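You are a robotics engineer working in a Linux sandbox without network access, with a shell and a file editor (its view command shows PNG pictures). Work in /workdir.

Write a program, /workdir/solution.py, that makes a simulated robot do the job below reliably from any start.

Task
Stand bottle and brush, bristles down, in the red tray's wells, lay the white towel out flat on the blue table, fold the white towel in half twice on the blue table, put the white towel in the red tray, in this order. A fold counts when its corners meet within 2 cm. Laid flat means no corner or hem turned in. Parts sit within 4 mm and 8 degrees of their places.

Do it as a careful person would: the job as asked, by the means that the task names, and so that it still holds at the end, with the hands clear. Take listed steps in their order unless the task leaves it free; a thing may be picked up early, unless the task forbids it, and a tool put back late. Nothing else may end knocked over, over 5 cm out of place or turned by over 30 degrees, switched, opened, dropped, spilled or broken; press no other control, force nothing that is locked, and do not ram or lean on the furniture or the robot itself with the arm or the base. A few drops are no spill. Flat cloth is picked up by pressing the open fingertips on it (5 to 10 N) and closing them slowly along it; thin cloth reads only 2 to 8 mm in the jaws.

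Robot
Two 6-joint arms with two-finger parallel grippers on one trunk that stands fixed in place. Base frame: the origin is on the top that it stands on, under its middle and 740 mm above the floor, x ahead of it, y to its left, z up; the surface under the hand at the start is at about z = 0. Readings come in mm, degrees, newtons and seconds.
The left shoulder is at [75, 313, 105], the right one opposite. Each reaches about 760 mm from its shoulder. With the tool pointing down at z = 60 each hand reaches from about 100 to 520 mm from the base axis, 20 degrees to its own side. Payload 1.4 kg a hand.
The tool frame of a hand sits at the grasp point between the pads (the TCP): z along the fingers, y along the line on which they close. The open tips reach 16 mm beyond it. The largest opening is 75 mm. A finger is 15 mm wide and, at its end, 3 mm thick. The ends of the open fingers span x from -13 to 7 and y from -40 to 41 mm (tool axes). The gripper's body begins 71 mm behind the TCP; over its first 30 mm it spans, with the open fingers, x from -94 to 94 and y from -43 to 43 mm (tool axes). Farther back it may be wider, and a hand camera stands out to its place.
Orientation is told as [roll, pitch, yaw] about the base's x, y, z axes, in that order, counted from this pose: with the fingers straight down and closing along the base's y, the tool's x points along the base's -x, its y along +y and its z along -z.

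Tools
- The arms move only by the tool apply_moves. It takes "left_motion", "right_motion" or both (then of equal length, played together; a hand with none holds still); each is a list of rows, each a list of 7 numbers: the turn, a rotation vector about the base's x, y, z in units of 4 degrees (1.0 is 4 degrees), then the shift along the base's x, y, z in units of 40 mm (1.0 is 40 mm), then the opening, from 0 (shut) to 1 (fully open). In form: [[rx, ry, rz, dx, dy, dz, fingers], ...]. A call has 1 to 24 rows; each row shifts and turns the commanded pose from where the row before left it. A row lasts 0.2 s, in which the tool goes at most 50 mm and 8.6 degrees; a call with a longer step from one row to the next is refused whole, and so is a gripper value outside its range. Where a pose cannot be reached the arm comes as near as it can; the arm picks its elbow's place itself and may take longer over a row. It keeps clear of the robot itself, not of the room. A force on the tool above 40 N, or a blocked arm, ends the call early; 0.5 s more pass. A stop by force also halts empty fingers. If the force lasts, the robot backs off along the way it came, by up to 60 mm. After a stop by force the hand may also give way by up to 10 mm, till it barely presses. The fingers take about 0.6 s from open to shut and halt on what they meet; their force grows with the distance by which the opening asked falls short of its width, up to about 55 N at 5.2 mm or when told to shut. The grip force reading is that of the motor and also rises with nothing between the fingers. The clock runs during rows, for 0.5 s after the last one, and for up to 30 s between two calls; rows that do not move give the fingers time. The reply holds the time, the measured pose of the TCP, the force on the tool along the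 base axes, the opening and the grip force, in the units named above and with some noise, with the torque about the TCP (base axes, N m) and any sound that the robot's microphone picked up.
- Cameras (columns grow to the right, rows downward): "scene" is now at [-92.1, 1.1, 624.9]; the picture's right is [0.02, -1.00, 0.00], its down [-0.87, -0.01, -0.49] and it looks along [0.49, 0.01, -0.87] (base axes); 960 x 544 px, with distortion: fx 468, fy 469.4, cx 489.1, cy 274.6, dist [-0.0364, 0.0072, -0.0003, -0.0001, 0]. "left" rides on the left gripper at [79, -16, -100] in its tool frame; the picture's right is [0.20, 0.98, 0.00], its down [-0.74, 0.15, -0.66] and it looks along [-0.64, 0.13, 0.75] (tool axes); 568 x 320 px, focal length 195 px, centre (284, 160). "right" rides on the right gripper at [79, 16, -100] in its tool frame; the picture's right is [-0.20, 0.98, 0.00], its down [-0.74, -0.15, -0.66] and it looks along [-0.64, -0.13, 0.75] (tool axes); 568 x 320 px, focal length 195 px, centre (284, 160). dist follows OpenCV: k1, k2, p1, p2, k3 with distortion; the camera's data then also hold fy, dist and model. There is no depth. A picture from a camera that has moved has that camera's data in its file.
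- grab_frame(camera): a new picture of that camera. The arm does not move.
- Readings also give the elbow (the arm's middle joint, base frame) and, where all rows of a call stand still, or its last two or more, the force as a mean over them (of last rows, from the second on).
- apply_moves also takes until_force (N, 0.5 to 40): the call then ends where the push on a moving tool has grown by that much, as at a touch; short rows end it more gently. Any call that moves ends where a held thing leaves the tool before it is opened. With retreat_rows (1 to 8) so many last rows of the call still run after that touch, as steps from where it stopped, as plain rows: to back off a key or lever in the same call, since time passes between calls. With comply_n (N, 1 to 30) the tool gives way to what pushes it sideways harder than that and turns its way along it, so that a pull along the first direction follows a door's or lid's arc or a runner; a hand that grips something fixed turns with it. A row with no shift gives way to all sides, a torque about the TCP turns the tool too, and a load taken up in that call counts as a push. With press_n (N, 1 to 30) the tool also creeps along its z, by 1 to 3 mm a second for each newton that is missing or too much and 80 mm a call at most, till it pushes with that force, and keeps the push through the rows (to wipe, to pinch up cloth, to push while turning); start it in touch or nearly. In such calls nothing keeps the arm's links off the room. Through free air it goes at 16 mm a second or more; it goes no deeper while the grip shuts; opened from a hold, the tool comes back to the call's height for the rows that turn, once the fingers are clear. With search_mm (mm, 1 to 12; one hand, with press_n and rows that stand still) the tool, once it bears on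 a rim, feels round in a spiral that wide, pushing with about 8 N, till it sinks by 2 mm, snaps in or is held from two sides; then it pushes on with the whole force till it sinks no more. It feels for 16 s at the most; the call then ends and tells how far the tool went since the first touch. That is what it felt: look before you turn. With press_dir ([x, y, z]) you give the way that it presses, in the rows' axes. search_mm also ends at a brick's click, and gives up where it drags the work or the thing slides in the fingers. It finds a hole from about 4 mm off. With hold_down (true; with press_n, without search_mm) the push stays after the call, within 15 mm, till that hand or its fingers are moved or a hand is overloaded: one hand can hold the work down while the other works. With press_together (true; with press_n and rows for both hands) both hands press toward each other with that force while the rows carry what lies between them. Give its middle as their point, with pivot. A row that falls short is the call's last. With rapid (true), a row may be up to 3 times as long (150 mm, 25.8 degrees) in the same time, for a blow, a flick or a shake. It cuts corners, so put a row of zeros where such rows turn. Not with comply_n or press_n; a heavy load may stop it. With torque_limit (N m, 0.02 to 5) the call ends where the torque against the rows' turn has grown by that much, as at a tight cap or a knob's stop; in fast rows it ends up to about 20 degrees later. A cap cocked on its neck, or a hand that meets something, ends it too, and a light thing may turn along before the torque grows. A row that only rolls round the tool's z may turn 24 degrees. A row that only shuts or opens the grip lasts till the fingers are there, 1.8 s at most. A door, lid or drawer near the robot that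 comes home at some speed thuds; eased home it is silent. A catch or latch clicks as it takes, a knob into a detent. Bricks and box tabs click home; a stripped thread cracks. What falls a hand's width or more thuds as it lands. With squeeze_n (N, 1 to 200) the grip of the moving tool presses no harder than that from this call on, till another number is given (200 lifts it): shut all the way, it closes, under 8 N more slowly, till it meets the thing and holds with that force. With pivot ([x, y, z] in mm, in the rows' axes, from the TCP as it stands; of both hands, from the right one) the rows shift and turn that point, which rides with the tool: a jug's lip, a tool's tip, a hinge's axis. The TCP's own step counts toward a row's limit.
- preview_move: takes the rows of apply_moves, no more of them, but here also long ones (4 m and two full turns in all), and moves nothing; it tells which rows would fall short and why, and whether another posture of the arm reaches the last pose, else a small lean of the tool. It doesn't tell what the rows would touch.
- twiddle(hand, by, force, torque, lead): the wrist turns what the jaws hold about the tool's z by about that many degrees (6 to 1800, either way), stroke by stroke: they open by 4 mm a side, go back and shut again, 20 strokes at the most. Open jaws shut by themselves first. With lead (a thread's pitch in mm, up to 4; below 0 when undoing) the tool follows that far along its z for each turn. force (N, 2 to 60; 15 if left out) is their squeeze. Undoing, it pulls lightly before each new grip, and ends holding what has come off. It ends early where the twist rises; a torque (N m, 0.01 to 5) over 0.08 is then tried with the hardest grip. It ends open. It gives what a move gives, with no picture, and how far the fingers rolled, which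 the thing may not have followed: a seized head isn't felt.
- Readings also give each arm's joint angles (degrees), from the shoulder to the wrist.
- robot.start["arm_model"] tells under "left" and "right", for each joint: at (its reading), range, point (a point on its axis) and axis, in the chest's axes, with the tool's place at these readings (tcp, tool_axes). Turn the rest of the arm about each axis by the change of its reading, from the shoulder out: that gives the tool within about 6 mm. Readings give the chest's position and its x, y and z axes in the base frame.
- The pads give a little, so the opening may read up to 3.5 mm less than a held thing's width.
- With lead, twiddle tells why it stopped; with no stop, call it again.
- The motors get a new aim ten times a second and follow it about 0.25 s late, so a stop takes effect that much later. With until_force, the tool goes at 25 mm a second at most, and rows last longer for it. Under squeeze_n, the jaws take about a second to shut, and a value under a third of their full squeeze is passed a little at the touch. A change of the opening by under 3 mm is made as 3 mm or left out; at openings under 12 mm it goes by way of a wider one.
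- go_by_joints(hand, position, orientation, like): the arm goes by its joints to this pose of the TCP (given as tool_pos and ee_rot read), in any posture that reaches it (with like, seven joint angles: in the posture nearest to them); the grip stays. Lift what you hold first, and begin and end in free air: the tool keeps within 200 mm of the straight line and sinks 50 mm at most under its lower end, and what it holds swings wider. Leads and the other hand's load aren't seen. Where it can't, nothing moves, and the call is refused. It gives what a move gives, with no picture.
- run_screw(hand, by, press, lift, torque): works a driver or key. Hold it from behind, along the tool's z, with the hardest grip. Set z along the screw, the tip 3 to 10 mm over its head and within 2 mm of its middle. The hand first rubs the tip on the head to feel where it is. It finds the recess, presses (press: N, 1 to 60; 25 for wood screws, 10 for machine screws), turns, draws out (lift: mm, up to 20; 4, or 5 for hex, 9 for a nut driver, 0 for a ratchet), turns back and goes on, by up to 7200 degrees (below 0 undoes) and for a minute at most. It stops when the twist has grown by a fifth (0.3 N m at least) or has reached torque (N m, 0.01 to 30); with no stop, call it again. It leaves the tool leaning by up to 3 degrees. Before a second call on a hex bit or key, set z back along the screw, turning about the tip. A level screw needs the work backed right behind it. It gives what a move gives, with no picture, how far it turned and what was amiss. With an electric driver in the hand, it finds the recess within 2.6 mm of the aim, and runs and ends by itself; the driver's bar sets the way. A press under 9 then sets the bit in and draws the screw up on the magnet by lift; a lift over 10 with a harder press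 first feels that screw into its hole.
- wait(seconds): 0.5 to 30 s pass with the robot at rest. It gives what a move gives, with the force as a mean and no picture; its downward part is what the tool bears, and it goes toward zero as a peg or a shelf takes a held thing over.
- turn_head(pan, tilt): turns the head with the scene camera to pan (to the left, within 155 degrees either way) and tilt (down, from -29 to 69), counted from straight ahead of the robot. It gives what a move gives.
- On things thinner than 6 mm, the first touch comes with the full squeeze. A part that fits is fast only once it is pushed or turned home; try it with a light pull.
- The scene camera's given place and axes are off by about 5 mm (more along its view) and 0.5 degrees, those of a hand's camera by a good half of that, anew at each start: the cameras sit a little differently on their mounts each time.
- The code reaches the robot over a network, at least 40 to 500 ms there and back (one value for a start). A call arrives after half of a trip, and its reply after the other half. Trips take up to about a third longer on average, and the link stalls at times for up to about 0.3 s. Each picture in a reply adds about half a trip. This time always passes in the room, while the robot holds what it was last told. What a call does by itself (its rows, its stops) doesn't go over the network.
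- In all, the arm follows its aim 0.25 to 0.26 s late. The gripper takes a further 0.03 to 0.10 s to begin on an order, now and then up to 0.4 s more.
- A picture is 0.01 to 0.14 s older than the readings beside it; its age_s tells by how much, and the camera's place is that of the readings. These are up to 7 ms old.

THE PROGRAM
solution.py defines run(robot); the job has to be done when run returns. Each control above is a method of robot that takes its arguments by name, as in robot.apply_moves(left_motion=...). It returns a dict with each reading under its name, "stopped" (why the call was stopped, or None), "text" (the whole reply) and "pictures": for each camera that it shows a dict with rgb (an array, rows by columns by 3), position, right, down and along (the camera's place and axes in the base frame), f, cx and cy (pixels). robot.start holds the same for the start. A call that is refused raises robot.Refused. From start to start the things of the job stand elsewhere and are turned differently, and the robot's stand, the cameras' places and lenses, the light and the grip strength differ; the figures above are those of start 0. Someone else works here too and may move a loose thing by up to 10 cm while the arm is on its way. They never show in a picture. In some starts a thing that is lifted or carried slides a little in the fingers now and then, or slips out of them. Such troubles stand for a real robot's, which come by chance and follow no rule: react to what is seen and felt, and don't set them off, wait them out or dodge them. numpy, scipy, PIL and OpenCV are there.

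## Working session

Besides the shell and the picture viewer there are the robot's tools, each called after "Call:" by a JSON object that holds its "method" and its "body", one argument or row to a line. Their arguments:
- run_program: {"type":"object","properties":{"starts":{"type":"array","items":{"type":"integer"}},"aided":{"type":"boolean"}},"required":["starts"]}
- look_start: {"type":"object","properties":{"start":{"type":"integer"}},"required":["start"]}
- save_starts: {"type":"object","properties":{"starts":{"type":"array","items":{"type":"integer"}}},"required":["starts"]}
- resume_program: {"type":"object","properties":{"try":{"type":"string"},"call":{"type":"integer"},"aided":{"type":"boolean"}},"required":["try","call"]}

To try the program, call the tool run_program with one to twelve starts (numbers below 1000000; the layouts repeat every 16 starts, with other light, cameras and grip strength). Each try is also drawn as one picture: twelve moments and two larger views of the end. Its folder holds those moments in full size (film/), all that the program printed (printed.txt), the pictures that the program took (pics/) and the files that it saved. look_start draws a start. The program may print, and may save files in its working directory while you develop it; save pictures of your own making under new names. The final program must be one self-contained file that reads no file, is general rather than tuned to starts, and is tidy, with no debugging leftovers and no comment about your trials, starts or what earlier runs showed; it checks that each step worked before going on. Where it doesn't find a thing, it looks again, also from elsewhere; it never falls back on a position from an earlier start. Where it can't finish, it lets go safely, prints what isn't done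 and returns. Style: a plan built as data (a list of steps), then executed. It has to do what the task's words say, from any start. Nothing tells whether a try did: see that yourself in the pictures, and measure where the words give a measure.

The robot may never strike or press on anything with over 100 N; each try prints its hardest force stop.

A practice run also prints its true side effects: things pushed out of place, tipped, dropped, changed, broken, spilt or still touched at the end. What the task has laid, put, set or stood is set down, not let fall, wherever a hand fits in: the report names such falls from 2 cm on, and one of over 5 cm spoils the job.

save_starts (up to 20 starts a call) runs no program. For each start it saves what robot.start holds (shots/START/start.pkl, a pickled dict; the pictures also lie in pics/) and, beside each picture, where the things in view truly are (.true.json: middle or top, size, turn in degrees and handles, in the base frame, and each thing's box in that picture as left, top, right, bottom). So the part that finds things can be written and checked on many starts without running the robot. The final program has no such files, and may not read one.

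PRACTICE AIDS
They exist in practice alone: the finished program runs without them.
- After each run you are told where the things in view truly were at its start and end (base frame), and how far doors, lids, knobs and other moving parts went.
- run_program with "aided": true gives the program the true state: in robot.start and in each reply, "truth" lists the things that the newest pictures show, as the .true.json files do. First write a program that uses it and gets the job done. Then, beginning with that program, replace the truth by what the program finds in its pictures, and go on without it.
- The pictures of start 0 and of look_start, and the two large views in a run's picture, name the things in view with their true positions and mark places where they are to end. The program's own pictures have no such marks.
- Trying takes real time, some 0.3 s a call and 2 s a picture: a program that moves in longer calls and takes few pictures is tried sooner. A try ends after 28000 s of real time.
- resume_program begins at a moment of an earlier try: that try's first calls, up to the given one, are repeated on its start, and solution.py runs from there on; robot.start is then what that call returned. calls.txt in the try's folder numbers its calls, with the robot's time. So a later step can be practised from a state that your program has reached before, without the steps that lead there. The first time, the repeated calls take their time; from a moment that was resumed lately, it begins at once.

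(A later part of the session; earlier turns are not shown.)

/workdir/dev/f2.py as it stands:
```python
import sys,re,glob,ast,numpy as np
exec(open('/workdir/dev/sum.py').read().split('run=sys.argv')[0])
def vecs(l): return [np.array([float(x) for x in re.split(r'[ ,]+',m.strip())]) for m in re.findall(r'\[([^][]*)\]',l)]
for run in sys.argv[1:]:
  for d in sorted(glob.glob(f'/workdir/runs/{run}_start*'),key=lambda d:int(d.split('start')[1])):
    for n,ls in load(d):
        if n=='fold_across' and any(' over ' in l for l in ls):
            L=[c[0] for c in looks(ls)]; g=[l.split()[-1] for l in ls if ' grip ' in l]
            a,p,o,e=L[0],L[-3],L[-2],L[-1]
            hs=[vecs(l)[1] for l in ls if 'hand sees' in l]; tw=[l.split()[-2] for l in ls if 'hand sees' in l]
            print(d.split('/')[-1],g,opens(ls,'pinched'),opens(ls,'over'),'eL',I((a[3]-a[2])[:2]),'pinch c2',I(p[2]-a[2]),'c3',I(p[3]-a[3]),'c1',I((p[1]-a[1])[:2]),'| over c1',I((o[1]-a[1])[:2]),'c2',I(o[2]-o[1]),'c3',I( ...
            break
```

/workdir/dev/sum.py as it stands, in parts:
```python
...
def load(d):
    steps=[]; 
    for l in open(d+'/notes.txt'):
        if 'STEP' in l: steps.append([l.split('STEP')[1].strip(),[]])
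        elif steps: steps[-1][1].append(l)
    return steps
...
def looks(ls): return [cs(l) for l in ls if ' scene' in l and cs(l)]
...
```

```bash
cd /workdir && ls runs | tail -20 && for d in runs/051_*; do echo == $d; grep -n -i -E "STEP|slip|stopped|trouble" $d/notes.txt | head -12; head -8 $d/printed.txt; done; cat dev/dbg2.py; cat dev/mk2.sh dev/final.sh
```

```text
049_start86
049_start96
050_start200
050_start201
050_start202
050_start203
050_start204
050_start205
050_start206
050_start207
050_start208
050_start209
050_start210
050_start211
051_start201
051_start202
051_start203
051_start205
051_start207
051_start210
== runs/051_start201
1:   0.0 STEP <lambda>
20:  58.0 STEP <lambda>
39: 115.5 STEP flatten_towel
56: 202.3 STEP fold_away
89: 286.2 STEP draw_strip
99: 325.2 STEP fold_across
120: 387.7 STEP stow_towel
126: 417.8 trouble L [269.7, -238.2, 40.4] [-62.5, 1.0, -0.8] F[-1.3, 2.3, -3.2] o0.0 g43.0 R [30.3, -759.4, 193.9] [-0.3, -25.8, -93.2] F[-0.4, -1.5, 0.6] o22.0 g0.1 
130: 430.7 STEP stow_towel
136: 459.5 trouble L [265.8, -242.9, 30.7] [-61.9, 0.3, 0.3] F[0.9, 0.2, -1.4] o0.0 g42.6 R [29.7, -759.3, 193.0] [-0.3, -25.7, -93.3] F[-0.1, 0.0, 0.5] o22.0 g0.1 
140: 472.4 STEP stow_towel
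146: 504.1 trouble L [268.3, -255.9, 45.4] [-61.8, 0.1, 0.5] F[0.4, 0.6, -2.1] o0.0 g42.0 R [29.5, -759.3, 192.6] [-0.3, -25.6, -93.4] F[0.4, -0.2, 0.7] o22.0 g0.1 
put the towel in the tray: the towel is not in the fingers
put the towel in the tray: the towel is not in the fingers
put the towel in the tray: the towel is not in the fingers
Not done: put the towel in the tray
== runs/051_start202
1:   0.0 STEP <lambda>
16:  45.6 STEP <lambda>
31:  91.2 STEP flatten_towel
48: 167.1 STEP fold_away
81: 248.9 STEP draw_strip
91: 282.7 STEP fold_across
112: 338.7 STEP stow_towel
125: 384.8 STEP end
== runs/051_start203
1:   0.0 STEP <lambda>
8:  24.2 CUT L [415.0, 240.8, 117.1] [1.5, -20.0, -6.8] F[0.2, 0.6, -1.2] o20.9 g60.3 stopped in row 4 (left hand): the held thing left the tool; 
9:  24.2 trouble L [415.0, 240.8, 117.1] [1.5, -20.0, -6.8] F[0.2, 0.6, -1.2] o20.9 g60.3 R [29.5, -754.0, 191.2] [-0.3, -24.8, -93.9] F[-1.0, 0.0, 0.8] o74.9 g0.0 stopped in row 4 (left hand): the held thing left the tool; 
10:  27.0 CUT L [412.7, 242.0, 114.2] [1.4, -21.1, -6.7] F[-3.3, 0.5, -1.7] o20.9 g60.1 stopped in row 4 (left hand): the force on the tool changed 
14:  34.2 STEP <lambda>
29:  69.2 STEP <lambda>
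47: 109.3 STEP flatten_towel
64: 187.7 STEP flatten_towel
80: 251.6 STEP fold_away
113: 320.5 STEP draw_strip
123: 355.3 STEP fold_across
144: 406.2 STEP stow_towel
stand the bottle in its well: the bottle was stopped on its way
== runs/051_start205
1:   0.0 STEP <lambda>
7:  23.8 trouble L [261.0, 328.7, 127.3] [-6.5, -29.0, 49.8] F[6.7, 0.2, 4.9] o21.1 g45.3 R [28.2, -755.5, 190.8] [-0.2, -25.1, -93.8] F[0.9, 1.1, -0.5] o74.9 g0.1 
11:  34.8 STEP <lambda>
16:  34.8 trouble L [49.8, 647.5, 193.1] [0.4, -13.5, 91.8] F[0.2, -3.5, -1.8] o50.3 g0.1 R [28.2, -755.7, 190.7] [-0.2, -25.1, -93.8] F[1.0, 1.6, 0.4] o74.9 g0.0 
20:  34.8 STEP <lambda>
25:  34.8 trouble L [49.8, 647.5, 193.1] [0.4, -13.5, 91.8] F[0.2, -3.5, -1.8] o50.3 g0.1 R [28.2, -755.7, 190.7] [-0.2, -25.1, -93.8] F[1.0, 1.6, 0.4] o74.9 g0.0 
29:  34.8 STEP <lambda>
34:  34.8 trouble L [49.8, 647.5, 193.1] [0.4, -13.5, 91.8] F[0.2, -3.5, -1.8] o50.3 g0.1 R [28.2, -755.7, 190.7] [-0.2, -25.1, -93.8] F[1.0, 1.6, 0.4] o74.9 g0.0 
38:  34.8 STEP <lambda>
43:  34.8 trouble L [49.8, 647.5, 193.1] [0.4, -13.5, 91.8] F[0.2, -3.5, -1.8] o50.3 g0.1 R [28.2, -755.7, 190.7] [-0.2, -25.1, -93.8] F[1.0, 1.6, 0.4] o74.9 g0.0 
47:  34.8 STEP <lambda>
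52:  34.8 trouble L [49.8, 647.5, 193.1] [0.4, -13.5, 91.8] F[0.2, -3.5, -1.8] o50.3 g0.1 R [28.2, -755.7, 190.7] [-0.2, -25.1, -93.8] F[1.0, 1.6, 0.4] o74.9 g0.0 
stand the bottle in its well: the bottle has slipped in the fingers
stand the bottle in its well: the bottle is not to be seen
stand the bottle in its well: the bottle is not to be seen
stand the bottle in its well: the bottle is not to be seen
stand the bottle in its well: the bottle is not to be seen
stand the bottle in its well: the bottle is not to be seen
stand the bottle in its well: the bottle is not to be seen
stand the bottle in its well: the bottle is not to be seen
== runs/051_start207
1:   0.0 STEP <lambda>
19:  52.3 STEP <lambda>
41: 107.0 STEP flatten_towel
58: 186.8 STEP fold_away
91: 266.2 STEP draw_strip
101: 300.6 STEP fold_across
122: 362.9 STEP stow_towel
135: 412.9 STEP end
== runs/051_start210
1:   0.0 STEP <lambda>
8:  27.0 trouble L [274.0, 324.6, 130.4] [11.4, -27.0, -54.8] F[6.6, -0.6, 1.6] o21.3 g52.0 R [29.2, -758.0, 191.5] [-0.1, -25.2, -93.7] F[0.2, 0.3, 0.1] o75.1 g0.1 
9:  31.1 CUT L [289.5, 328.8, 97.8] [17.1, -28.8, -58.1] F[-1.8, -0.5, 1.1] o21.3 g51.8 stopped in row 7 (left hand): the force on the tool changed 
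13:  40.4 STEP <lambda>
18:  40.4 trouble L [47.9, 646.7, 192.8] [0.3, -12.6, 91.7] F[-0.2, -3.4, -1.5] o50.5 g0.1 R [29.4, -758.0, 191.5] [-0.1, -25.2, -93.7] F[0.1, -0.4, -0.2] o75.1 g0.0 
22:  40.4 STEP <lambda>
27:  40.4 trouble L [47.9, 646.7, 192.8] [0.3, -12.6, 91.7] F[-0.2, -3.4, -1.5] o50.5 g0.1 R [29.4, -758.0, 191.5] [-0.1, -25.2, -93.7] F[0.1, -0.4, -0.2] o75.1 g0.0 
31:  40.4 STEP <lambda>
36:  40.4 trouble L [47.9, 646.7, 192.8] [0.3, -12.6, 91.7] F[-0.2, -3.4, -1.5] o50.5 g0.1 R [29.4, -758.0, 191.5] [-0.1, -25.2, -93.7] F[0.1, -0.4, -0.2] o75.1 g0.0 
40:  40.4 STEP <lambda>
45:  40.4 trouble L [47.9, 646.7, 192.8] [0.3, -12.6, 91.7] F[-0.2, -3.4, -1.5] o50.5 g0.1 R [29.4, -758.0, 191.5] [-0.1, -25.2, -93.7] F[0.1, -0.4, -0.2] o75.1 g0.0 
49:  40.4 STEP <lambda>
stand the bottle in its well: the bottle has slipped in the fingers
stand the bottle in its well: the bottle is not to be seen
stand the bottle in its well: the bottle is not to be seen
stand the bottle in its well: the bottle is not to be seen
stand the bottle in its well: the bottle is not to be seen
stand the bottle in its well: the bottle is not to be seen
stand the bottle in its well: the bottle is not to be seen
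stand the bottle in its well: the bottle is not to be seen

# ---- development hooks
import pickle as _pk, builtins as _bi
np.set_printoptions(suppress=True, precision=1, linewidth=200)
_LOG=[]; _F=[None]; _RIG=[None]
def NOTE(*a):
    if _F[0] is None: _F[0]=open('notes.txt','w')
    _bi.print(f"{_RIG[0].now['clock']:6.1f}",*a,file=_F[0],flush=True)
def SHOW(tag,hs=HANDS):
    n=_RIG[0].now
    NOTE(tag,*[f"{h[0].upper()} {n[h+'_tool_pos']} {n[h+'_ee_rot']} F{n[h+'_contact_force']} o{n[h+'_opening']} g{n[h+'_finger_force']}" for h in hs],(n['stopped'] or '')[:60],*[v for k,v in n.items() if 'reach' in k])
def _look(self,camera):
    r=self.robot.grab_frame(camera=camera); p=r['pictures'][camera]
    t=r.get('truth'); t=t if isinstance(t,list) or t is None else t['things']
    tag=f'{len(_LOG):03d}'
    cv2.imwrite(f'{tag}_{camera}.png',p['rgb'][:,:,::-1])
    q={k:v for k,v in p.items() if k!='rgb'}
    if camera in HANDS: q['position']=np.array(q['position'])+self.rig.rotation(camera) @ self.camera_offsets[camera]
    _LOG.append((tag,camera,q,{k:v for k,v in self.rig.now.items() if k not in('pictures','text')},t))
    _pk.dump(_LOG,open('log.pkl','wb'))
    self.truth=t; o=''
    for x in t or []:
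        if 'towel' in x['name'] and _WATCH[0]=='towel': o+=f" {np.array(x['own_corners']).astype(int).tolist()} top {x['top_z']} open {x['lies_open']}"
        elif _WATCH[0] in x['name']: o+=f" {x['centre']} yaw {x.get('yaw')} tilt {x.get('tilt')}"
    NOTE('look',tag,camera,o)
    return View(dict(q,rgb=p['rgb']))
_WATCH=['bottle']
Cell.look=_look
_init=Rig.__init__
VAR=[0]
def _init2(self,robot): _init(self,robot); _RIG[0]=self; VAR[0]=int(np.asarray(robot.start['pictures']['scene']['rgb'],np.int64).sum()%997 if 'scene' in robot.start.get('pictures',{}) else 0)
Rig.__init__=_init2
_play=Rig.play
def _play2(self,steps,**k):
    ok=_play(self,steps,**k)
    if not ok: SHOW('CUT',list(steps))
    return ok
Rig.play=_play2
def _truth_line(r):
    t=r.get('truth'); t=t if isinstance(t,list) or t is None else t['things']; o=''
    for x in t or []:
        if 'towel' in x['name'] and _WATCH[0]=='towel': o+=f" {np.array(x['own_corners']).astype(int).tolist()} top {x['top_z']}"
        elif _WATCH[0] in x['name']: o+=f" {x['centre']} yaw {x.get('yaw')} tilt {x.get('tilt')}"
        if x['name']=='red tray' and 'centre' in x: o+=f" tray {x['centre'][:2]}"
    return o
_T=[None]
def _play3(self,steps,**k):
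    ok=_play2(self,steps,**k); n=self.now
    if _T[0] is None: _T[0]=open('trace.txt','w')
    _bi.print(f"{n['clock']:6.1f}",*[f"{h[0].upper()} {n[h+'_tool_pos']} {n[h+'_ee_rot']} o{n[h+'_opening']}" for h in steps],'rows',len(next(iter(steps.values()))),k or '',_truth_line(n),file=_T[0],flush=True)
    return ok
Rig.play=_play3
#!/bin/bash
# debug build without extra pictures
cd /workdir; cat src/[a-z]_*.py | sed -E "/#D\$/{s/; cell\.look\('[a-z]+'\)//g; /^ *cell\.look\('[a-z]+'\)  #D/d; /with suppress\(Trouble\): NOTE/d}" > solution.py; cat dev/dbg2.py dev/$1.py >> solution.py; python3 -c "import ast;ast.parse(open('solution.py').read())"; grep -n "look('" solution.py; date
#!/bin/bash
cd /workdir; python3 - <<'P'
import glob,re
s='\n\n\n'.join(open(f).read().strip('\n') for f in sorted(glob.glob('src/[a-z]_*.py')))
s='\n'.join(l for l in s.split('\n') if not l.endswith('#D')).rstrip('\n')+'\n'
s=re.sub(r'\n{4,}','\n\n\n',s)
open('solution.py','w').write(s)
P
python3 -m pyflakes solution.py; python3 -c "import ast;ast.parse(open('solution.py').read())"; grep -n "NOTE\|SHOW\|_WATCH\|VAR\b\|look('" solution.py; wc solution.py; awk 'length>125' solution.py; date
```

```bash
cd /workdir && python3 dev/f2reg.py | tail -50; cat dev/f2reg.py
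```

```text
047  96   x: c3  -2.0 c2  -6.0 f1L   5 f1R   3 dep   4.1| y c3  -30 c2  -19 f1L  -9 | eR  -6.4, 16.2 t-2 a0.86 eL  -4.1,  2.9 (-0.1) t 2 pz 22.2 p1z 20.0 e1  -5.4 held -4.1,-23.3 dry [] o4.2
047  99   x: c3 -15.0 c2 -12.0 f1L  -5 f1R   0 dep  -6.7| y c3  -18 c2   -5 f1L -13 | eR -10.8,  3.8 t-4 a0.89 eL   9.2,  5.7 ( 4.9) t-2 pz 17.9 p1z 20.3 e1  -2.1 held -3.1,-22.9 dry [] o4.0
047 101   x: c3 -15.0 c2   1.0 f1L -16 f1R  -4 dep  -8.8| y c3  -16 c2   -3 f1L  -7 | eR   0.6,  8.0 t-4 a0.84 eL   2.0, -1.0 ( 7.0) t 0 pz 21.3 p1z 22.0 e1   0.0 held -0.5,-24.9 dry [] o4.1
047 103   x: c3  13.0 c2   8.0 f1L   5 f1R   3 dep   7.1| y c3  -16 c2   -4 f1L  -9 | eR   6.8, 25.6 t-4 a0.82 eL  -3.9, -0.1 (-1.0) t 0 pz 20.9 p1z 19.7 e1   5.0 held -2.4,-21.6 dry [] o4.1
047 104   x: c3  -4.0 c2   0.0 f1L  -2 f1R   0 dep  -2.2| y c3   -7 c2    6 f1L  -5 | eR   0.3, 19.2 t-10 a0.84 eL  -6.4,  9.0 (-1.1) t-6 pz 23.3 p1z 27.8 e1   0.0 held -2.8,-24.1 dry [] o4.3
047 106   x: c3 -28.0 c2 -21.0 f1L  -2 f1R  -4 dep  -2.3| y c3  -34 c2   -9 f1L  -9 | eR -22.6,-11.8 t 2 a0.88 eL   1.7, 10.0 ( 4.0) t 2 pz 22.4 p1z 17.7 e1 -14.5 held -3.7,-25.1 dry [] o4.2
047 107   x: c3   0.0 c2  -8.0 f1L   6 f1R   0 dep   1.5| y c3  -29 c2  -19 f1L -10 | eR   8.6, 23.5 t-6 a0.82 eL   3.8, -6.1 ( 0.9) t-2 pz 21.2 p1z 21.9 e1   8.5 held -2.5,-22.2 dry [] o6.2
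047 109   x: c3 -11.0 c2 -23.0 f1L  11 f1R  -5 dep   1.9| y c3  -17 c2  -10 f1L -15 | eR   0.8, -6.0 t-2 a0.86 eL   5.5,-14.9 ( 6.9) t 2 pz 22.7 p1z 21.3 e1   1.2 held -3.1,-22.5 dry [] o6.2
047 110   x: c3  -1.0 c2   1.0 f1L   0 f1R   1 dep   2.3| y c3  -21 c2   -8 f1L -10 | eR  10.3,  8.6 t-2 a0.9 eL  11.5,-13.6 ( 2.9) t 2 pz 22.2 p1z 17.2 e1   4.7 held -4.6,-23.8 dry [] o4.2
047 120   x: c3   3.0 c2   2.0 f1L   2 f1R   3 dep   4.4| y c3  -12 c2    0 f1L  -8 | eR  -3.1,  6.5 t-8 a0.83 eL  -6.0,  0.8 ( 0.4) t-8 pz 23.5 p1z 26.9 e1  -2.1 held -3.6,-23.9 dry [] o4.7
047 127   x: c3   4.0 c2   0.0 f1L   0 f1R -11 dep  -9.3| y c3  -15 c2  -15 f1L -17 | eR -10.1, -3.6 t-2 a0.89 eL -14.5, 15.5 (-2.1) t-4 pz 24.4 p1z 26.6 e1  -1.6 held -0.6,-24.1 dry [] o4.5
048 111   x: c3   4.0 c2   0.0 f1L   1 f1R  -4 dep -12.2| y c3   16 c2   14 f1L -16 | eR  -3.3, -3.8 t-4 a0.88 eL  -7.2, 23.3 ( 3.0) t-2 pz 24.3 p1z 26.4 e1   2.9 held  1.6,-24.5 dry [15.5] o4.0
048 112   x: c3   0.0 c2   2.0 f1L   0 f1R   1 dep   3.0| y c3   -1 c2    8 f1L  -6 | eR  -7.6, 12.3 t-2 a0.86 eL  -6.9, -2.1 ( 4.0) t 4 pz 22.0 p1z 20.0 e1  -7.4 held -2.0,-22.9 dry [18.0] o6.6
048 114   x: c3   0.0 c2   1.0 f1L  -3 f1R   5 dep   5.5| y c3    2 c2   12 f1L  -4 | eR -10.2, -0.9 t-6 a0.84 eL -12.0, 11.1 ( 3.0) t 2 pz 23.6 p1z 24.9 e1  -4.6 held -1.9,-23.9 dry [15.0] o7.7
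048 115 T x: c3  -7.0 c2   3.0 f1L  -4 f1R  -5 dep   1.5| y c3   -5 c2    2 f1L  -5 | eR -18.6,  6.3 t-2 a0.88 eL  -1.6,  9.1 ( 4.0) t-2 pz 18.3 p1z 20.2 e1 -10.1 held -3.7,-23.5 dry [14.5] o5.9
048 116   x: c3   2.0 c2   5.0 f1L   1 f1R   0 dep  -1.7| y c3   -8 c2    3 f1L  -9 | eR -10.6, 10.4 t-2 a0.86 eL -12.2,  5.5 ( 1.0) t 2 pz 21.1 p1z 22.4 e1  -9.1 held -0.9,-23.4 dry [15.5] o4.1
048 117   x: c3   3.0 c2   3.0 f1L   1 f1R   2 dep   8.8| y c3  -10 c2    0 f1L -11 | eR -10.6,  5.8 t-4 a0.85 eL -10.9, -2.5 ( 4.0) t 0 pz 21.4 p1z 21.9 e1 -12.0 held -1.5,-20.9 dry [16.0] o4.1
048 118   x: c3   9.0 c2   2.0 f1L   5 f1R   0 dep  -0.3| y c3   -2 c2    6 f1L  -7 | eR  18.1, 19.7 t-2 a0.88 eL  10.0,  6.0 ( 0.0) t 0 pz 21.5 p1z 21.7 e1  15.0 held -1.1,-24.9 dry [16.5] o4.1
048 119   x: c3   4.0 c2   4.0 f1L  -2 f1R  -2 dep  -2.5| y c3   -2 c2    5 f1L -12 | eR   6.3,  9.8 t-2 a0.83 eL   0.0,-12.0 ( 2.0) t 0 pz 21.1 p1z 19.7 e1   4.0 held -6.0,-23.2 dry [18.5] o6.1
048 123 T x: c3  -2.0 c2 -13.0 f1L  11 f1R -10 dep   7.3| y c3    0 c2    3 f1L -14 | eR  11.0, 14.0 t-2 a0.82 eL   4.7, -8.2 ( 6.0) t-2 pz 21.4 p1z 20.8 e1  11.1 held -3.9,-23.7 dry [14.5] o3.9
049  34   x: c3  -5.5 c2   1.5 f1L  -7 f1R   2 dep  -1.3| y c3   -8 c2    4 f1L  -7 | eR -13.4, -3.5 t-4 a0.87 eL -11.4,  8.3 ( 8.0) t 0 pz 23.6 p1z 24.9 e1 -13.3 held -2.2,-24.3 dry [11.0] o6.5
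049  55   x: c3   0.5 c2  -2.5 f1L   5 f1R  -1 dep   2.5| y c3  -11 c2    0 f1L  -6 | eR   4.1,  3.9 t-2 a0.81 eL   1.0,-19.0 ( 1.0) t 2 pz 21.0 p1z 20.3 e1   5.0 held -2.0,-22.9 dry [13.5] o4.2
049  57   x: c3  12.5 c2   6.5 f1L   2 f1R   2 dep   3.6| y c3   -3 c2    7 f1L  -9 | eR  12.0, -8.0 t 0 a0.85 eL  12.0, -0.1 ( 8.0) t 0 pz 21.2 p1z 23.9 e1  13.4 held -1.3,-24.4 dry [11.0] o3.8
049  63   x: c3   2.5 c2  -5.5 f1L   1 f1R  -6 dep  -0.3| y c3    0 c2    3 f1L -11 | eR  -1.3, -8.9 t-4 a0.88 eL  -1.3, 21.0 ( 5.0) t-2 pz 24.1 p1z 26.8 e1   8.7 held  0.9,-23.9 dry [6.5] o4.5
049  82   x: c3  -7.5 c2  -3.5 f1L  -6 f1R   0 dep  -3.8| y c3  -10 c2    1 f1L  -6 | eR   0.3,  4.0 t-4 a0.87 eL  -3.0, 17.2 ( 7.0) t 2 pz 23.5 p1z 24.6 e1   2.0 held -0.8,-25.1 dry [12.5] o6.4
049  86   x: c3  -0.5 c2  -4.5 f1L   2 f1R  -4 dep   4.7| y c3   -8 c2   -3 f1L -11 | eR   2.1,  3.9 t-2 a0.85 eL   4.8, -6.1 ( 3.0) t 0 pz 21.4 p1z 21.1 e1   0.9 held -0.9,-23.7 dry [13.0] o6.6
049  96   x: c3   0.5 c2  -3.5 f1L   4 f1R  -2 dep  -0.3| y c3  -11 c2   -2 f1L -10 | eR  -1.6, 17.0 t 2 a0.87 eL  -1.0, -1.0 ( 0.0) t 2 pz 21.9 p1z 20.7 e1  -3.4 held  0.1,-24.1 dry [13.0] o3.8
049 113   x: c3  -6.5 c2  -3.5 f1L  -2 f1R   0 dep   0.5| y c3  -12 c2   -4 f1L  -8 | eR -10.9,  2.4 t-2 a0.86 eL   0.4, -7.1 ( 5.0) t 4 pz 22.8 p1z 20.7 e1 -11.0 held -3.9,-21.3 dry [10.5] o4.2
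049 118   x: c3  11.5 c2   3.5 f1L   3 f1R   1 dep   1.9| y c3   -2 c2    4 f1L -10 | eR  17.8, 21.4 t-2 a0.88 eL  11.0,  6.0 ( 2.0) t 0 pz 21.2 p1z 21.4 e1  14.5 held -2.4,-23.6 dry [14.5] o6.3
049 121   x: c3  -2.5 c2   0.5 f1L  -3 f1R  -2 dep  -1.7| y c3  -12 c2   -4 f1L  -7 | eR  -5.7, -9.6 t-2 a0.85 eL  -4.7,  6.4 ( 7.0) t 0 pz 21.2 p1z 24.0 e1  -4.5 held -0.7,-22.0 dry [10.5] o6.3
049 123   x: c3   4.5 c2  -0.5 f1L   2 f1R   2 dep   6.7| y c3   -7 c2    7 f1L  -9 | eR  12.9, 12.1 t-4 a0.85 eL   0.6, -7.1 (-2.0) t 0 pz 21.5 p1z 21.5 e1  12.1 held -2.4,-21.4 dry [12.0] o3.9
049 126   x: c3   3.5 c2   4.5 f1L  -3 f1R  -1 dep  -7.2| y c3   -8 c2    2 f1L -13 | eR  17.0, 11.0 t-2 a0.89 eL  13.9,-20.8 ( 4.9) t 2 pz 21.9 p1z 17.6 e1   8.0 held -3.6,-22.3 dry [14.5] o4.1
051 201   x: c3  -1.0 c2  -6.0 f1L   0 f1R   1 dep   5.8| y c3   -2 c2    4 f1L  -7 | eR  -6.6,  3.7 t-4 a0.86 eL -12.0, 10.0 ( 1.0) t 0 pz 21.3 p1z 23.9 e1  -4.1 held -1.6,-25.0 dry [9.0] o4.2
051 202   x: c3 -12.0 c2 -12.0 f1L   2 f1R   1 dep   1.9| y c3  -19 c2  -10 f1L  -8 | eR -21.0, -6.0 t 0 a0.87 eL   4.6, 13.2 ( 3.1) t 2 pz 22.5 p1z 17.8 e1  -9.7 held -3.5,-23.1 dry [10.0] o4.4
051 203 T x: c3  -2.0 c2   1.0 f1L   1 f1R  -3 dep -10.9| y c3   -9 c2   -7 f1L  -8 | eR  -5.3, 24.4 t-4 a0.76 eL  -7.2, -5.7 ( 3.0) t-2 pz 21.6 p1z 21.4 e1  -3.5 held -4.2,-21.9 dry [14.5] o4.6
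051 207   x: c3  10.0 c2   0.0 f1L   2 f1R  -2 dep   3.8| y c3    4 c2    4 f1L -12 | eR  -1.0, -8.0 t-2 a0.87 eL  -7.7, 10.3 ( 0.0) t-2 pz 24.5 p1z 27.1 e1   3.5 held -1.2,-25.8 dry [9.5] o3.9
exec(open('/workdir/dev/f2.py').read().split('for run in')[0])
import re
rows=[]
for run,ox,oy in (('047',-4,None),('048',-4,14),('049',-6.5,9),('051',-5,9)):
  for d in sorted(glob.glob(f'/workdir/runs/{run}_start*'),key=lambda d:int(d.split('start')[1])):
    S=load(d); f1=[ls for n,ls in S if n=='fold_away']; f2=[ls for n,ls in S if n=='fold_across']
    if len(f2)!=1 or not any(' over ' in l for l in f2[0]): continue
    ls=f2[0]; L=[c[0] for c in looks(ls)]; a,b=L[0],L[-1]
    o=[1,0,3,2] if a[1][2]<a[0][2] else [0,1,2,3]   # bottom right, top right, top left, bottom left
    rel=(b[o[1:]]-b[o[0]])[:,:2]
    hs=[l for l in ls if 'hand sees' in l]; e=[vecs(l)[1][:2] for l in hs]; tw=[int(l.split()[-2]) for l in hs]; ag=float(hs[0].split()[-1])
    pz=vecs([l for l in ls if ' pressed R' in l][-1])[0]; pr=vecs([l for l in ls if ' pressed R' in l][-1])[1]
    p1=vecs([l for l in f1[-1] if ' pressed R' in l][-1])[0]; e1=vecs([l for l in f1[-1] if 'hand sees right' in l][-1])[1][:2]
    held=vecs([l for l in ls if ' held ' in l][0])[0]
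    sz=[l for l in f1[-1] if ' size ' in l][-1]; dep=vecs(sz)[1]
    f1L=a[o[2]]-a[o[3]]; f1R=a[o[1]]-a[o[0]]
    dry=[float(l.split()[2]) for l in ls if ' dry ' in l]
    print(run,d.split('start')[1].rjust(3),'T' if o[0]==0 else ' ',f"x: c3 {rel[1][0]-ox:5.1f} c2 {rel[2][0]-ox:5.1f} f1L {f1L[0]:3.0f} f1R {f1R[0]:3.0f} dep {dep[0]-dep[1]:5.1f}| y c3 {rel[1][1]:4.0f} c2 {rel[2][1]:4.0f} f1L {f1L[1]:3.0f} | eR {e[0][0]:5.1f},{e[0][1]:5.1f} t{tw[0]:2d} a{ag} eL {e[1][0]+e[2][0]:5.1f},{e[1][1]+e[2][1]:5.1f} ({e[2][0]:4.1f}) t{tw[2]:2d} pz {pz[2]:4.1f} p1z {p1[2]:4.1f} e1 {e1[0]:5.1f} held {held[0]:4.1f},{held[1]:5.1f} dry {dry} o{opens(ls,'pinched')[-1]}")
    rows.append([rel[1][0]-ox,rel[2][0]-ox,f1L[0],f1R[0],dep[0]-dep[1],*e[0],tw[0],e[1][0]+e[2][0],e[2][0],tw[2],pz[2],p1[2],e1[0],held[0],pz[1]])
np.save('/tmp/f2.npy',rows)
```

```bash
cd /workdir && cat > /tmp/r.py <<'E'
import numpy as np
np.set_printoptions(suppress=True,precision=2,linewidth=200)
D=np.load('/tmp/f2.npy'); names='c3x c2x f1Lx f1Rx dep eRx eRy twR eLx eL2 twL pz p1z e1x held py'.split()
c={n:D[:,i] for i,n in enumerate(names)}
c['m']=(c['c3x']+c['c2x'])/2
def reg(y,xs):
    X=np.c_[np.ones(len(D)),*[c[x] for x in xs]]; Y=c[y]
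    b=np.linalg.lstsq(X,Y,rcond=None)[0]; H=X@np.linalg.pinv(X); r=(Y-X@b)/(1-np.diag(H))
    print(y,'sd',Y.std().round(1),'loo',r.std().round(1),'max',abs(r).max().round(1),dict(zip(['1']+xs,b.round(2))))
print(len(D))
for y in ('c3x','c2x','m'):
    for xs in (['eRx'],['eRx','eLx'],['eRx','eLx','e1x'],['eRx','eLx','f1Lx'],['eRx','eLx','dep'],['eRx','eLx','twR'],['eRx','eLx','twL'],['eRx','eLx','held'],['eRx','eLx','pz'],['eRx','eLx','p1z'],['eRx','eLx','eL2'],['eRx','eLx','eRy']): reg(y,xs)
E
python3 /tmp/r.py; for s in 203 205 210; do echo == $s; head -12 runs/051_start$s/trace.txt | cut -c1-260; done
```

```text
36
c3x sd 8.2 loo 7.0 max 19.7 {'1': np.float64(-0.29), 'eRx': np.float64(0.48)}
c3x sd 8.2 loo 5.8 max 14.1 {'1': np.float64(-0.56), 'eRx': np.float64(0.73), 'eLx': np.float64(-0.62)}
c3x sd 8.2 loo 5.8 max 13.7 {'1': np.float64(-0.9), 'eRx': np.float64(0.52), 'eLx': np.float64(-0.63), 'e1x': np.float64(0.31)}
c3x sd 8.2 loo 6.1 max 13.8 {'1': np.float64(-0.78), 'eRx': np.float64(0.68), 'eLx': np.float64(-0.61), 'f1Lx': np.float64(0.32)}
c3x sd 8.2 loo 5.8 max 12.7 {'1': np.float64(-0.63), 'eRx': np.float64(0.71), 'eLx': np.float64(-0.6), 'dep': np.float64(0.27)}
c3x sd 8.2 loo 5.9 max 16.0 {'1': np.float64(1.4), 'eRx': np.float64(0.79), 'eLx': np.float64(-0.73), 'twR': np.float64(0.69)}
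c3x sd 8.2 loo 5.9 max 14.1 {'1': np.float64(-0.56), 'eRx': np.float64(0.73), 'eLx': np.float64(-0.61), 'twL': np.float64(-0.05)}
c3x sd 8.2 loo 5.9 max 15.7 {'1': np.float64(0.43), 'eRx': np.float64(0.72), 'eLx': np.float64(-0.58), 'held': np.float64(0.44)}
c3x sd 8.2 loo 6.0 max 14.3 {'1': np.float64(4.99), 'eRx': np.float64(0.74), 'eLx': np.float64(-0.64), 'pz': np.float64(-0.25)}
c3x sd 8.2 loo 6.0 max 14.2 {'1': np.float64(-3.7), 'eRx': np.float64(0.72), 'eLx': np.float64(-0.58), 'p1z': np.float64(0.14)}
c3x sd 8.2 loo 6.0 max 16.7 {'1': np.float64(0.79), 'eRx': np.float64(0.68), 'eLx': np.float64(-0.53), 'eL2': np.float64(-0.45)}
c3x sd 8.2 loo 6.0 max 14.0 {'1': np.float64(-0.25), 'eRx': np.float64(0.76), 'eLx': np.float64(-0.63), 'eRy': np.float64(-0.05)}
c2x sd 6.9 loo 7.1 max 22.0 {'1': np.float64(-1.81), 'eRx': np.float64(0.19)}
c2x sd 6.9 loo 6.4 max 19.6 {'1': np.float64(-2.02), 'eRx': np.float64(0.4), 'eLx': np.float64(-0.49)}
c2x sd 6.9 loo 6.3 max 20.0 {'1': np.float64(-1.54), 'eRx': np.float64(0.7), 'eLx': np.float64(-0.47), 'e1x': np.float64(-0.44)}
c2x sd 6.9 loo 6.0 max 14.8 {'1': np.float64(-1.59), 'eRx': np.float64(0.5), 'eLx': np.float64(-0.51), 'f1Lx': np.float64(-0.64)}
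c2x sd 6.9 loo 6.5 max 19.4 {'1': np.float64(-1.99), 'eRx': np.float64(0.41), 'eLx': np.float64(-0.5), 'dep': np.float64(-0.13)}
c2x sd 6.9 loo 6.5 max 19.6 {'1': np.float64(-1.99), 'eRx': np.float64(0.4), 'eLx': np.float64(-0.49), 'twR': np.float64(0.01)}
c2x sd 6.9 loo 6.6 max 19.9 {'1': np.float64(-2.02), 'eRx': np.float64(0.4), 'eLx': np.float64(-0.5), 'twL': np.float64(0.05)}
c2x sd 6.9 loo 6.5 max 19.6 {'1': np.float64(-1.98), 'eRx': np.float64(0.4), 'eLx': np.float64(-0.49), 'held': np.float64(0.02)}
c2x sd 6.9 loo 6.4 max 18.5 {'1': np.float64(24.4), 'eRx': np.float64(0.43), 'eLx': np.float64(-0.61), 'pz': np.float64(-1.2)}
c2x sd 6.9 loo 6.6 max 19.5 {'1': np.float64(2.48), 'eRx': np.float64(0.42), 'eLx': np.float64(-0.55), 'p1z': np.float64(-0.2)}
c2x sd 6.9 loo 6.7 max 20.6 {'1': np.float64(-2.19), 'eRx': np.float64(0.4), 'eLx': np.float64(-0.5), 'eL2': np.float64(0.06)}
c2x sd 6.9 loo 6.6 max 19.3 {'1': np.float64(-2.68), 'eRx': np.float64(0.34), 'eLx': np.float64(-0.47), 'eRy': np.float64(0.1)}
m sd 7.0 loo 6.5 max 18.5 {'1': np.float64(-1.05), 'eRx': np.float64(0.33)}
m sd 7.0 loo 5.5 max 13.8 {'1': np.float64(-1.29), 'eRx': np.float64(0.56), 'eLx': np.float64(-0.55)}
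m sd 7.0 loo 5.6 max 13.9 {'1': np.float64(-1.22), 'eRx': np.float64(0.61), 'eLx': np.float64(-0.55), 'e1x': np.float64(-0.07)}
m sd 7.0 loo 5.9 max 14.2 {'1': np.float64(-1.18), 'eRx': np.float64(0.59), 'eLx': np.float64(-0.56), 'f1Lx': np.float64(-0.16)}
m sd 7.0 loo 5.6 max 14.0 {'1': np.float64(-1.31), 'eRx': np.float64(0.56), 'eLx': np.float64(-0.55), 'dep': np.float64(0.07)}
m sd 7.0 loo 5.6 max 14.4 {'1': np.float64(-0.3), 'eRx': np.float64(0.6), 'eLx': np.float64(-0.61), 'twR': np.float64(0.35)}
m sd 7.0 loo 5.6 max 14.0 {'1': np.float64(-1.29), 'eRx': np.float64(0.56), 'eLx': np.float64(-0.55), 'twL': np.float64(-0.0)}
m sd 7.0 loo 5.5 max 13.8 {'1': np.float64(-0.77), 'eRx': np.float64(0.56), 'eLx': np.float64(-0.53), 'held': np.float64(0.23)}
m sd 7.0 loo 5.6 max 13.2 {'1': np.float64(14.69), 'eRx': np.float64(0.59), 'eLx': np.float64(-0.63), 'pz': np.float64(-0.73)}
m sd 7.0 loo 5.7 max 13.8 {'1': np.float64(-0.61), 'eRx': np.float64(0.57), 'eLx': np.float64(-0.56), 'p1z': np.float64(-0.03)}
m sd 7.0 loo 5.7 max 14.2 {'1': np.float64(-0.7), 'eRx': np.float64(0.54), 'eLx': np.float64(-0.52), 'eL2': np.float64(-0.2)}
m sd 7.0 loo 5.7 max 14.4 {'1': np.float64(-1.46), 'eRx': np.float64(0.55), 'eLx': np.float64(-0.55), 'eRy': np.float64(0.03)}
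== 203
   4.7 L [48.1, 647.3, 186.9] [0.2, -12.3, 91.8] o74.9 R [29.4, -753.3, 190.5] [-0.3, -24.6, -93.8] o74.9 rows 20   [423.0, 241.0, 62.0] yaw -60.0 tilt 0
  10.9 L [400.7, 248.7, 148.1] [-0.6, -20.1, -8.1] o74.9 rows 17   [423.0, 241.0, 62.0] yaw -60.0 tilt 0 tray [265.0, 150.0]
  12.7 L [430.5, 240.6, 73.7] [0.9, -21.3, -9.1] o74.9 rows 5   [423.0, 241.0, 62.0] yaw -60.0 tilt 0 tray [265.0, 150.0]
  13.5 L [430.7, 240.2, 67.3] [0.9, -21.2, -9.2] o74.9 rows 1   [423.0, 241.0, 62.0] yaw -60.0 tilt 0 tray [265.0, 150.0]
  14.5 L [426.4, 238.8, 64.1] [1.1, -20.5, -9.5] o74.9 rows 1   [423.0, 241.0, 62.0] yaw -60.0 tilt 0 tray [265.0, 150.0]
  15.3 L [424.9, 237.4, 64.4] [1.2, -20.2, -9.5] o74.9 rows 1   [423.0, 241.0, 62.0] yaw -60.0 tilt 0 tray [265.0, 150.0]
  16.1 L [423.5, 238.4, 65.1] [1.4, -19.8, -9.5] o74.9 rows 1   [423.0, 241.0, 62.0] yaw -60.0 tilt 0 tray [265.0, 150.0]
  16.9 L [427.2, 237.7, 71.7] [1.4, -20.3, -9.5] o74.9 rows 1   [423.0, 241.0, 62.0] yaw -60.0 tilt 0 tray [265.0, 150.0]
  17.7 L [427.4, 237.8, 71.6] [1.4, -20.4, -9.5] o74.9 rows 1   [423.0, 241.0, 62.0] yaw -60.0 tilt 0 tray [265.0, 150.0]
  18.8 L [427.6, 237.9, 71.8] [1.4, -20.5, -9.4] o49.0 rows 1   [423.0, 241.0, 62.0] yaw -60.0 tilt 0 tray [265.0, 150.0]
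  20.6 L [427.6, 238.5, 71.3] [1.4, -20.5, -9.4] o36.5 rows 4 {'squeeze_n': 200}  [423.0, 241.0, 62.0] yaw -60.0 tilt 0 tray [265.0, 150.0]
  21.8 L [427.6, 238.5, 71.3] [1.4, -20.5, -9.4] o36.5 rows 3   [423.0, 241.0, 62.0] yaw -60.0 tilt 0 tray [265.0, 150.0]
== 205
   4.7 L [47.8, 645.3, 190.7] [0.3, -12.6, 91.3] o74.9 R [28.7, -755.2, 191.0] [-0.2, -25.0, -93.7] o74.9 rows 20   [494.0, 352.0, 62.0] yaw -1.0 tilt 0
  10.8 L [455.1, 354.3, 141.2] [-0.7, -19.4, 8.5] o74.9 rows 17   [494.0, 352.0, 62.0] yaw -1.0 tilt 0 tray [265.0, 200.0]
  12.8 L [499.5, 356.3, 76.1] [4.3, -21.1, 6.4] o74.9 rows 5   [494.0, 352.0, 62.0] yaw -1.0 tilt 0 tray [265.0, 200.0]
  13.5 L [499.9, 355.7, 65.1] [4.3, -20.9, 6.3] o74.9 rows 1   [494.0, 352.0, 62.0] yaw -1.0 tilt 0 tray [265.0, 200.0]
  14.3 L [500.3, 354.8, 65.2] [4.3, -21.0, 6.3] o74.9 rows 1   [494.0, 352.0, 62.0] yaw -1.0 tilt 0 tray [265.0, 200.0]
  15.1 L [500.3, 354.7, 65.2] [4.3, -21.0, 6.3] o74.9 rows 1   [494.0, 352.0, 62.0] yaw -1.0 tilt 0 tray [265.0, 200.0]
  15.8 L [500.2, 355.0, 65.1] [4.2, -21.0, 6.3] o74.9 rows 1   [494.0, 352.0, 62.0] yaw -1.0 tilt 0 tray [265.0, 200.0]
  17.0 L [500.3, 354.8, 65.3] [4.6, -21.0, 6.4] o49.1 rows 1   [494.0, 352.0, 62.0] yaw -1.0 tilt 0 tray [265.0, 200.0]
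  18.8 L [500.4, 354.9, 65.3] [4.5, -21.0, 6.5] o36.3 rows 4 {'squeeze_n': 200}  [494.0, 354.0, 62.0] yaw -1.0 tilt 0 tray [265.0, 200.0]
  20.0 L [500.4, 354.9, 65.3] [4.5, -21.0, 6.5] o36.3 rows 3   [494.0, 354.0, 62.0] yaw -1.0 tilt 0 tray [265.0, 200.0]
  23.8 L [261.0, 328.7, 127.3] [-6.5, -29.0, 49.8] o21.1 rows 14   [286.0, 341.0, 84.0] yaw 42.0 tilt 37 tray [222.0, 191.0]
  24.8 L [260.7, 328.5, 126.9] [-6.6, -29.0, 49.9] o21.1 rows 2   [286.0, 341.0, 83.0] yaw 42.0 tilt 38 tray [222.0, 191.0]
== 210
   4.7 L [48.2, 647.9, 189.5] [0.2, -13.2, 92.0] o75.1 R [29.5, -758.0, 192.3] [-0.1, -25.3, -93.6] o75.1 rows 20   [456.0, 115.0, 62.0] yaw 118.0 tilt 0
  11.8 L [426.1, 117.4, 144.6] [-0.6, -19.1, -27.1] o75.1 rows 22   [456.0, 115.0, 62.0] yaw 118.0 tilt 0 tray [265.0, 200.0]
  13.7 L [451.0, 120.8, 72.8] [-0.4, -20.6, -26.5] o75.1 rows 5   [456.0, 115.0, 62.0] yaw 118.0 tilt 0 tray [265.0, 200.0]
  14.4 L [450.3, 121.2, 63.7] [-0.4, -20.5, -26.5] o75.1 rows 1   [456.0, 115.0, 62.0] yaw 118.0 tilt 0 tray [265.0, 200.0]
  15.4 L [452.6, 121.9, 55.0] [-1.2, -19.5, -26.1] o75.1 rows 1   [456.0, 115.0, 62.0] yaw 118.0 tilt 0 tray [265.0, 200.0]
  16.2 L [459.3, 119.6, 63.5] [-1.3, -20.1, -26.2] o75.1 rows 1   [456.0, 115.0, 62.0] yaw 118.0 tilt 0 tray [265.0, 200.0]
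  17.0 L [459.2, 119.6, 63.6] [-1.3, -20.1, -26.2] o75.1 rows 1   [456.0, 115.0, 62.0] yaw 118.0 tilt 0 tray [265.0, 200.0]
  17.8 L [455.9, 121.2, 59.1] [-1.3, -19.3, -26.2] o75.1 rows 1   [456.0, 115.0, 62.0] yaw 118.0 tilt 0 tray [265.0, 200.0]
  18.6 L [455.9, 121.2, 59.1] [-1.3, -19.3, -26.2] o75.1 rows 1   [456.0, 115.0, 62.0] yaw 118.0 tilt 0 tray [265.0, 200.0]
  19.7 L [455.8, 120.9, 59.2] [-1.3, -19.3, -26.2] o48.9 rows 1   [456.0, 115.0, 62.0] yaw 118.0 tilt 0 tray [265.0, 200.0]
  21.5 L [455.8, 121.1, 59.3] [-1.3, -19.3, -26.2] o36.7 rows 4 {'squeeze_n': 200}  [456.0, 115.0, 62.0] yaw 118.0 tilt 0 tray [265.0, 200.0]
  22.7 L [455.8, 121.1, 59.3] [-1.3, -19.3, -26.2] o36.7 rows 3   [456.0, 115.0, 62.0] yaw 118.0 tilt 0 tray [265.0, 200.0]
```

```bash
cd /workdir && cat > dev/f2opt.py <<'E'
exec(open('/workdir/dev/f2.py').read().split('for run in')[0])
import re,itertools,sys
R=[]
RUNS=(('048',-4,14,0),('049',-6.5,9,0),('051',-5,9,0))+tuple(eval(a) for a in sys.argv[1:])
for run,ox,oy,kk in RUNS:
  for d in sorted(glob.glob(f'/workdir/runs/{run}_start*'),key=lambda d:int(d.split('start')[1])):
    S=load(d); f2=[ls for n,ls in S if n=='fold_across']
    if len(f2)!=1 or not any(' over ' in l for l in f2[0]): continue
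    ls=f2[0]; L=[c[0] for c in looks(ls)]
    if not L: continue
    a,b=L[0],L[-1]
    o=[1,0,3,2] if a[1][2]<a[0][2] else [0,1,2,3]
    hs=[l for l in ls if 'hand sees' in l]; e=[vecs(l)[1][:2] for l in hs]
    diff=e[0][0]-e[1][0]-e[2][0]
    st=[ls for n,ls in S if n=='stow_towel']; E=[c[0] for c in looks(st[-1])][-1] if st else b
    rel=(b[o]-b[o[0]])[:,:2].astype(float); rele=(E[o]-E[o[0]])[:,:2].astype(float)
    print(run,d.split('start')[1].rjust(3),rel[1:].astype(int).tolist(),rele[1:].astype(int).tolist(),round(diff,1))
    base=np.array([[0,0],[0,0],[1,1],[1,1]])*[-ox+kk*diff,oy]
    R.append((rel+base,rele+base,diff))
def sp(c): return max(np.linalg.norm(p-q) for p,q in itertools.combinations(c,2))
res=[]
for ox in range(-8,5):
  for oy in range(0,16):
    for k in (0,0.3,0.5,0.7):
      s=np.array([[sp(c+np.array([[0,0],[0,0],[1,1],[1,1]])*[ox-k*df,-oy]) for c in (a,b)] for a,b,df in R])
      res.append((np.mean(1/(1+np.exp(-(s.max(1)-20)/2.5))),ox,oy,k,s.mean(0).round(1),s.max(0).round(1)))
res.sort(key=lambda r:r[0])
for r in res[:8]: print(r)
print([r for r in res if r[1:4]==(-5,9,0)])
E
python3 dev/f2opt.py
```

```text
048 111 [[-1, -1], [0, 16], [-4, 14]] [[-2, -4], [0, 18], [2, 15]] 3.9
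048 112 [[3, -5], [-4, -1], [-2, 8]] [[1, -8], [0, -4], [2, 4]] -0.7
048 114 [[8, 2], [-4, 2], [-3, 12]] [[4, 3], [-7, 8], [-1, 21]] 1.8
048 115 [[-5, -2], [-11, -5], [-1, 2]] [[-8, -6], [-3, 4], [6, 13]] -17.0
048 116 [[0, -3], [-2, -8], [1, 3]] [[1, -2], [6, 5], [9, 16]] 1.6
048 117 [[3, -8], [-1, -10], [-1, 0]] [[2, -8], [3, -6], [4, 1]] 0.3
048 118 [[3, -6], [5, -2], [-2, 6]] [[1, -7], [6, 2], [2, 9]] 8.1
048 119 [[-3, -8], [0, -2], [0, 5]] [[0, -9], [4, -2], [7, 12]] 6.3
048 123 [[-11, -6], [-6, 0], [-17, 3]] [[-15, -10], [-5, 5], [-8, 6]] 6.3
049  34 [[4, -1], [-12, -8], [-5, 4]] [[1, -1], [-12, -3], [-1, 10]] -2.0
049  55 [[0, -3], [-6, -11], [-9, 0]] [[-1, -6], [-3, -10], [-4, 1]] 3.1
049  57 [[5, -4], [6, -3], [0, 7]] [[0, -6], [1, -3], [0, 7]] 0.0
049  63 [[-4, -8], [-4, 0], [-12, 3]] [[-3, -13], [-6, -5], [-9, -3]] 0.0
049  82 [[2, 0], [-14, -10], [-10, 1]] [[-1, 0], [-14, 1], [-4, 15]] 3.3
049  86 [[-2, -5], [-7, -8], [-11, -3]] [[-3, -9], [-5, -6], [-6, -2]] -2.7
049  96 [[-1, -7], [-6, -11], [-10, -2]] [[-2, -6], [-4, -3], [-6, 6]] -0.6
049 113 [[-1, -4], [-13, -12], [-10, -4]] [[-3, -6], [-11, -11], [-7, -5]] -11.3
049 118 [[4, -4], [5, -2], [-3, 4]] [[1, -6], [3, -2], [-1, 2]] 6.8
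049 121 [[0, -2], [-9, -12], [-6, -4]] [[-1, -4], [-7, -6], [-2, 5]] -1.0
049 123 [[4, -4], [-2, -7], [-7, 7]] [[1, -5], [-3, -4], [-3, 8]] 12.3
049 126 [[0, -4], [-3, -8], [-2, 2]] [[-2, -5], [-1, -3], [2, 3]] 3.1
051 201 [[3, -3], [-6, -2], [-11, 4]] [[3, -3], [-6, -2], [-10, 5]] 5.4
051 202 [[1, -3], [-17, -19], [-17, -10]] [[0, -8], [-12, -20], [-14, -16]] -25.6
051 203 [[-1, 6], [-7, -9], [-4, -7]] [[-4, 3], [-3, -10], [1, -6]] 1.9
051 207 [[-1, -5], [5, 4], [-5, 4]] [[-3, -6], [3, 5], [1, 7]] 6.7
(np.float64(0.30045974036496415), -1, 14, 0.5, array([15., 16.]), array([24., 32.]))
(np.float64(0.3005267197199931), -1, 13, 0.5, array([14., 16.]), array([23., 32.]))
(np.float64(0.301290027757141), -2, 13, 0.5, array([15., 16.]), array([23., 32.]))
(np.float64(0.30145335185566263), -2, 14, 0.3, array([15., 15.]), array([25., 28.]))
(np.float64(0.30151473201141316), -2, 13, 0.3, array([14., 16.]), array([24., 29.]))
(np.float64(0.30283898248401575), -1, 13, 0.3, array([14., 16.]), array([24., 30.]))
(np.float64(0.3030221161537108), -2, 14, 0.5, array([15., 16.]), array([24., 31.]))
(np.float64(0.3030920866517501), -1, 14, 0.3, array([14., 16.]), array([25., 29.]))
[(np.float64(0.35290400041596537), -5, 9, 0, array([15., 17.]), array([26., 27.]))]
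```

```bash
cd /workdir && sed -i 's/\*\[-ox+kk\*diff,oy\]/*[-ox+kk*diff,-oy]/; s/\[ox-k\*df,-oy\]/[ox-k*df,oy]/' dev/f2opt.py && python3 dev/f2opt.py | tail -9
```

```text
(np.float64(0.15891441546989232), -2, 8, 0.3, array([13., 14.]), array([21., 25.]))
(np.float64(0.15913916894577557), -4, 8, 0, array([14., 14.]), array([26., 24.]))
(np.float64(0.159187333670568), -3, 8, 0, array([13., 14.]), array([25., 23.]))
(np.float64(0.15941060275618152), -3, 8, 0.3, array([13., 14.]), array([21., 24.]))
(np.float64(0.16111591918464718), -2, 9, 0.3, array([13., 14.]), array([20., 25.]))
(np.float64(0.16119616789401506), -3, 9, 0.3, array([13., 14.]), array([20., 24.]))
(np.float64(0.16217493996178342), -3, 7, 0, array([14., 14.]), array([26., 24.]))
(np.float64(0.162330529062629), -2, 8, 0, array([13., 14.]), array([24., 23.]))
[(np.float64(0.16530619277727113), -5, 9, 0, array([14., 14.]), array([26., 23.]))]
```

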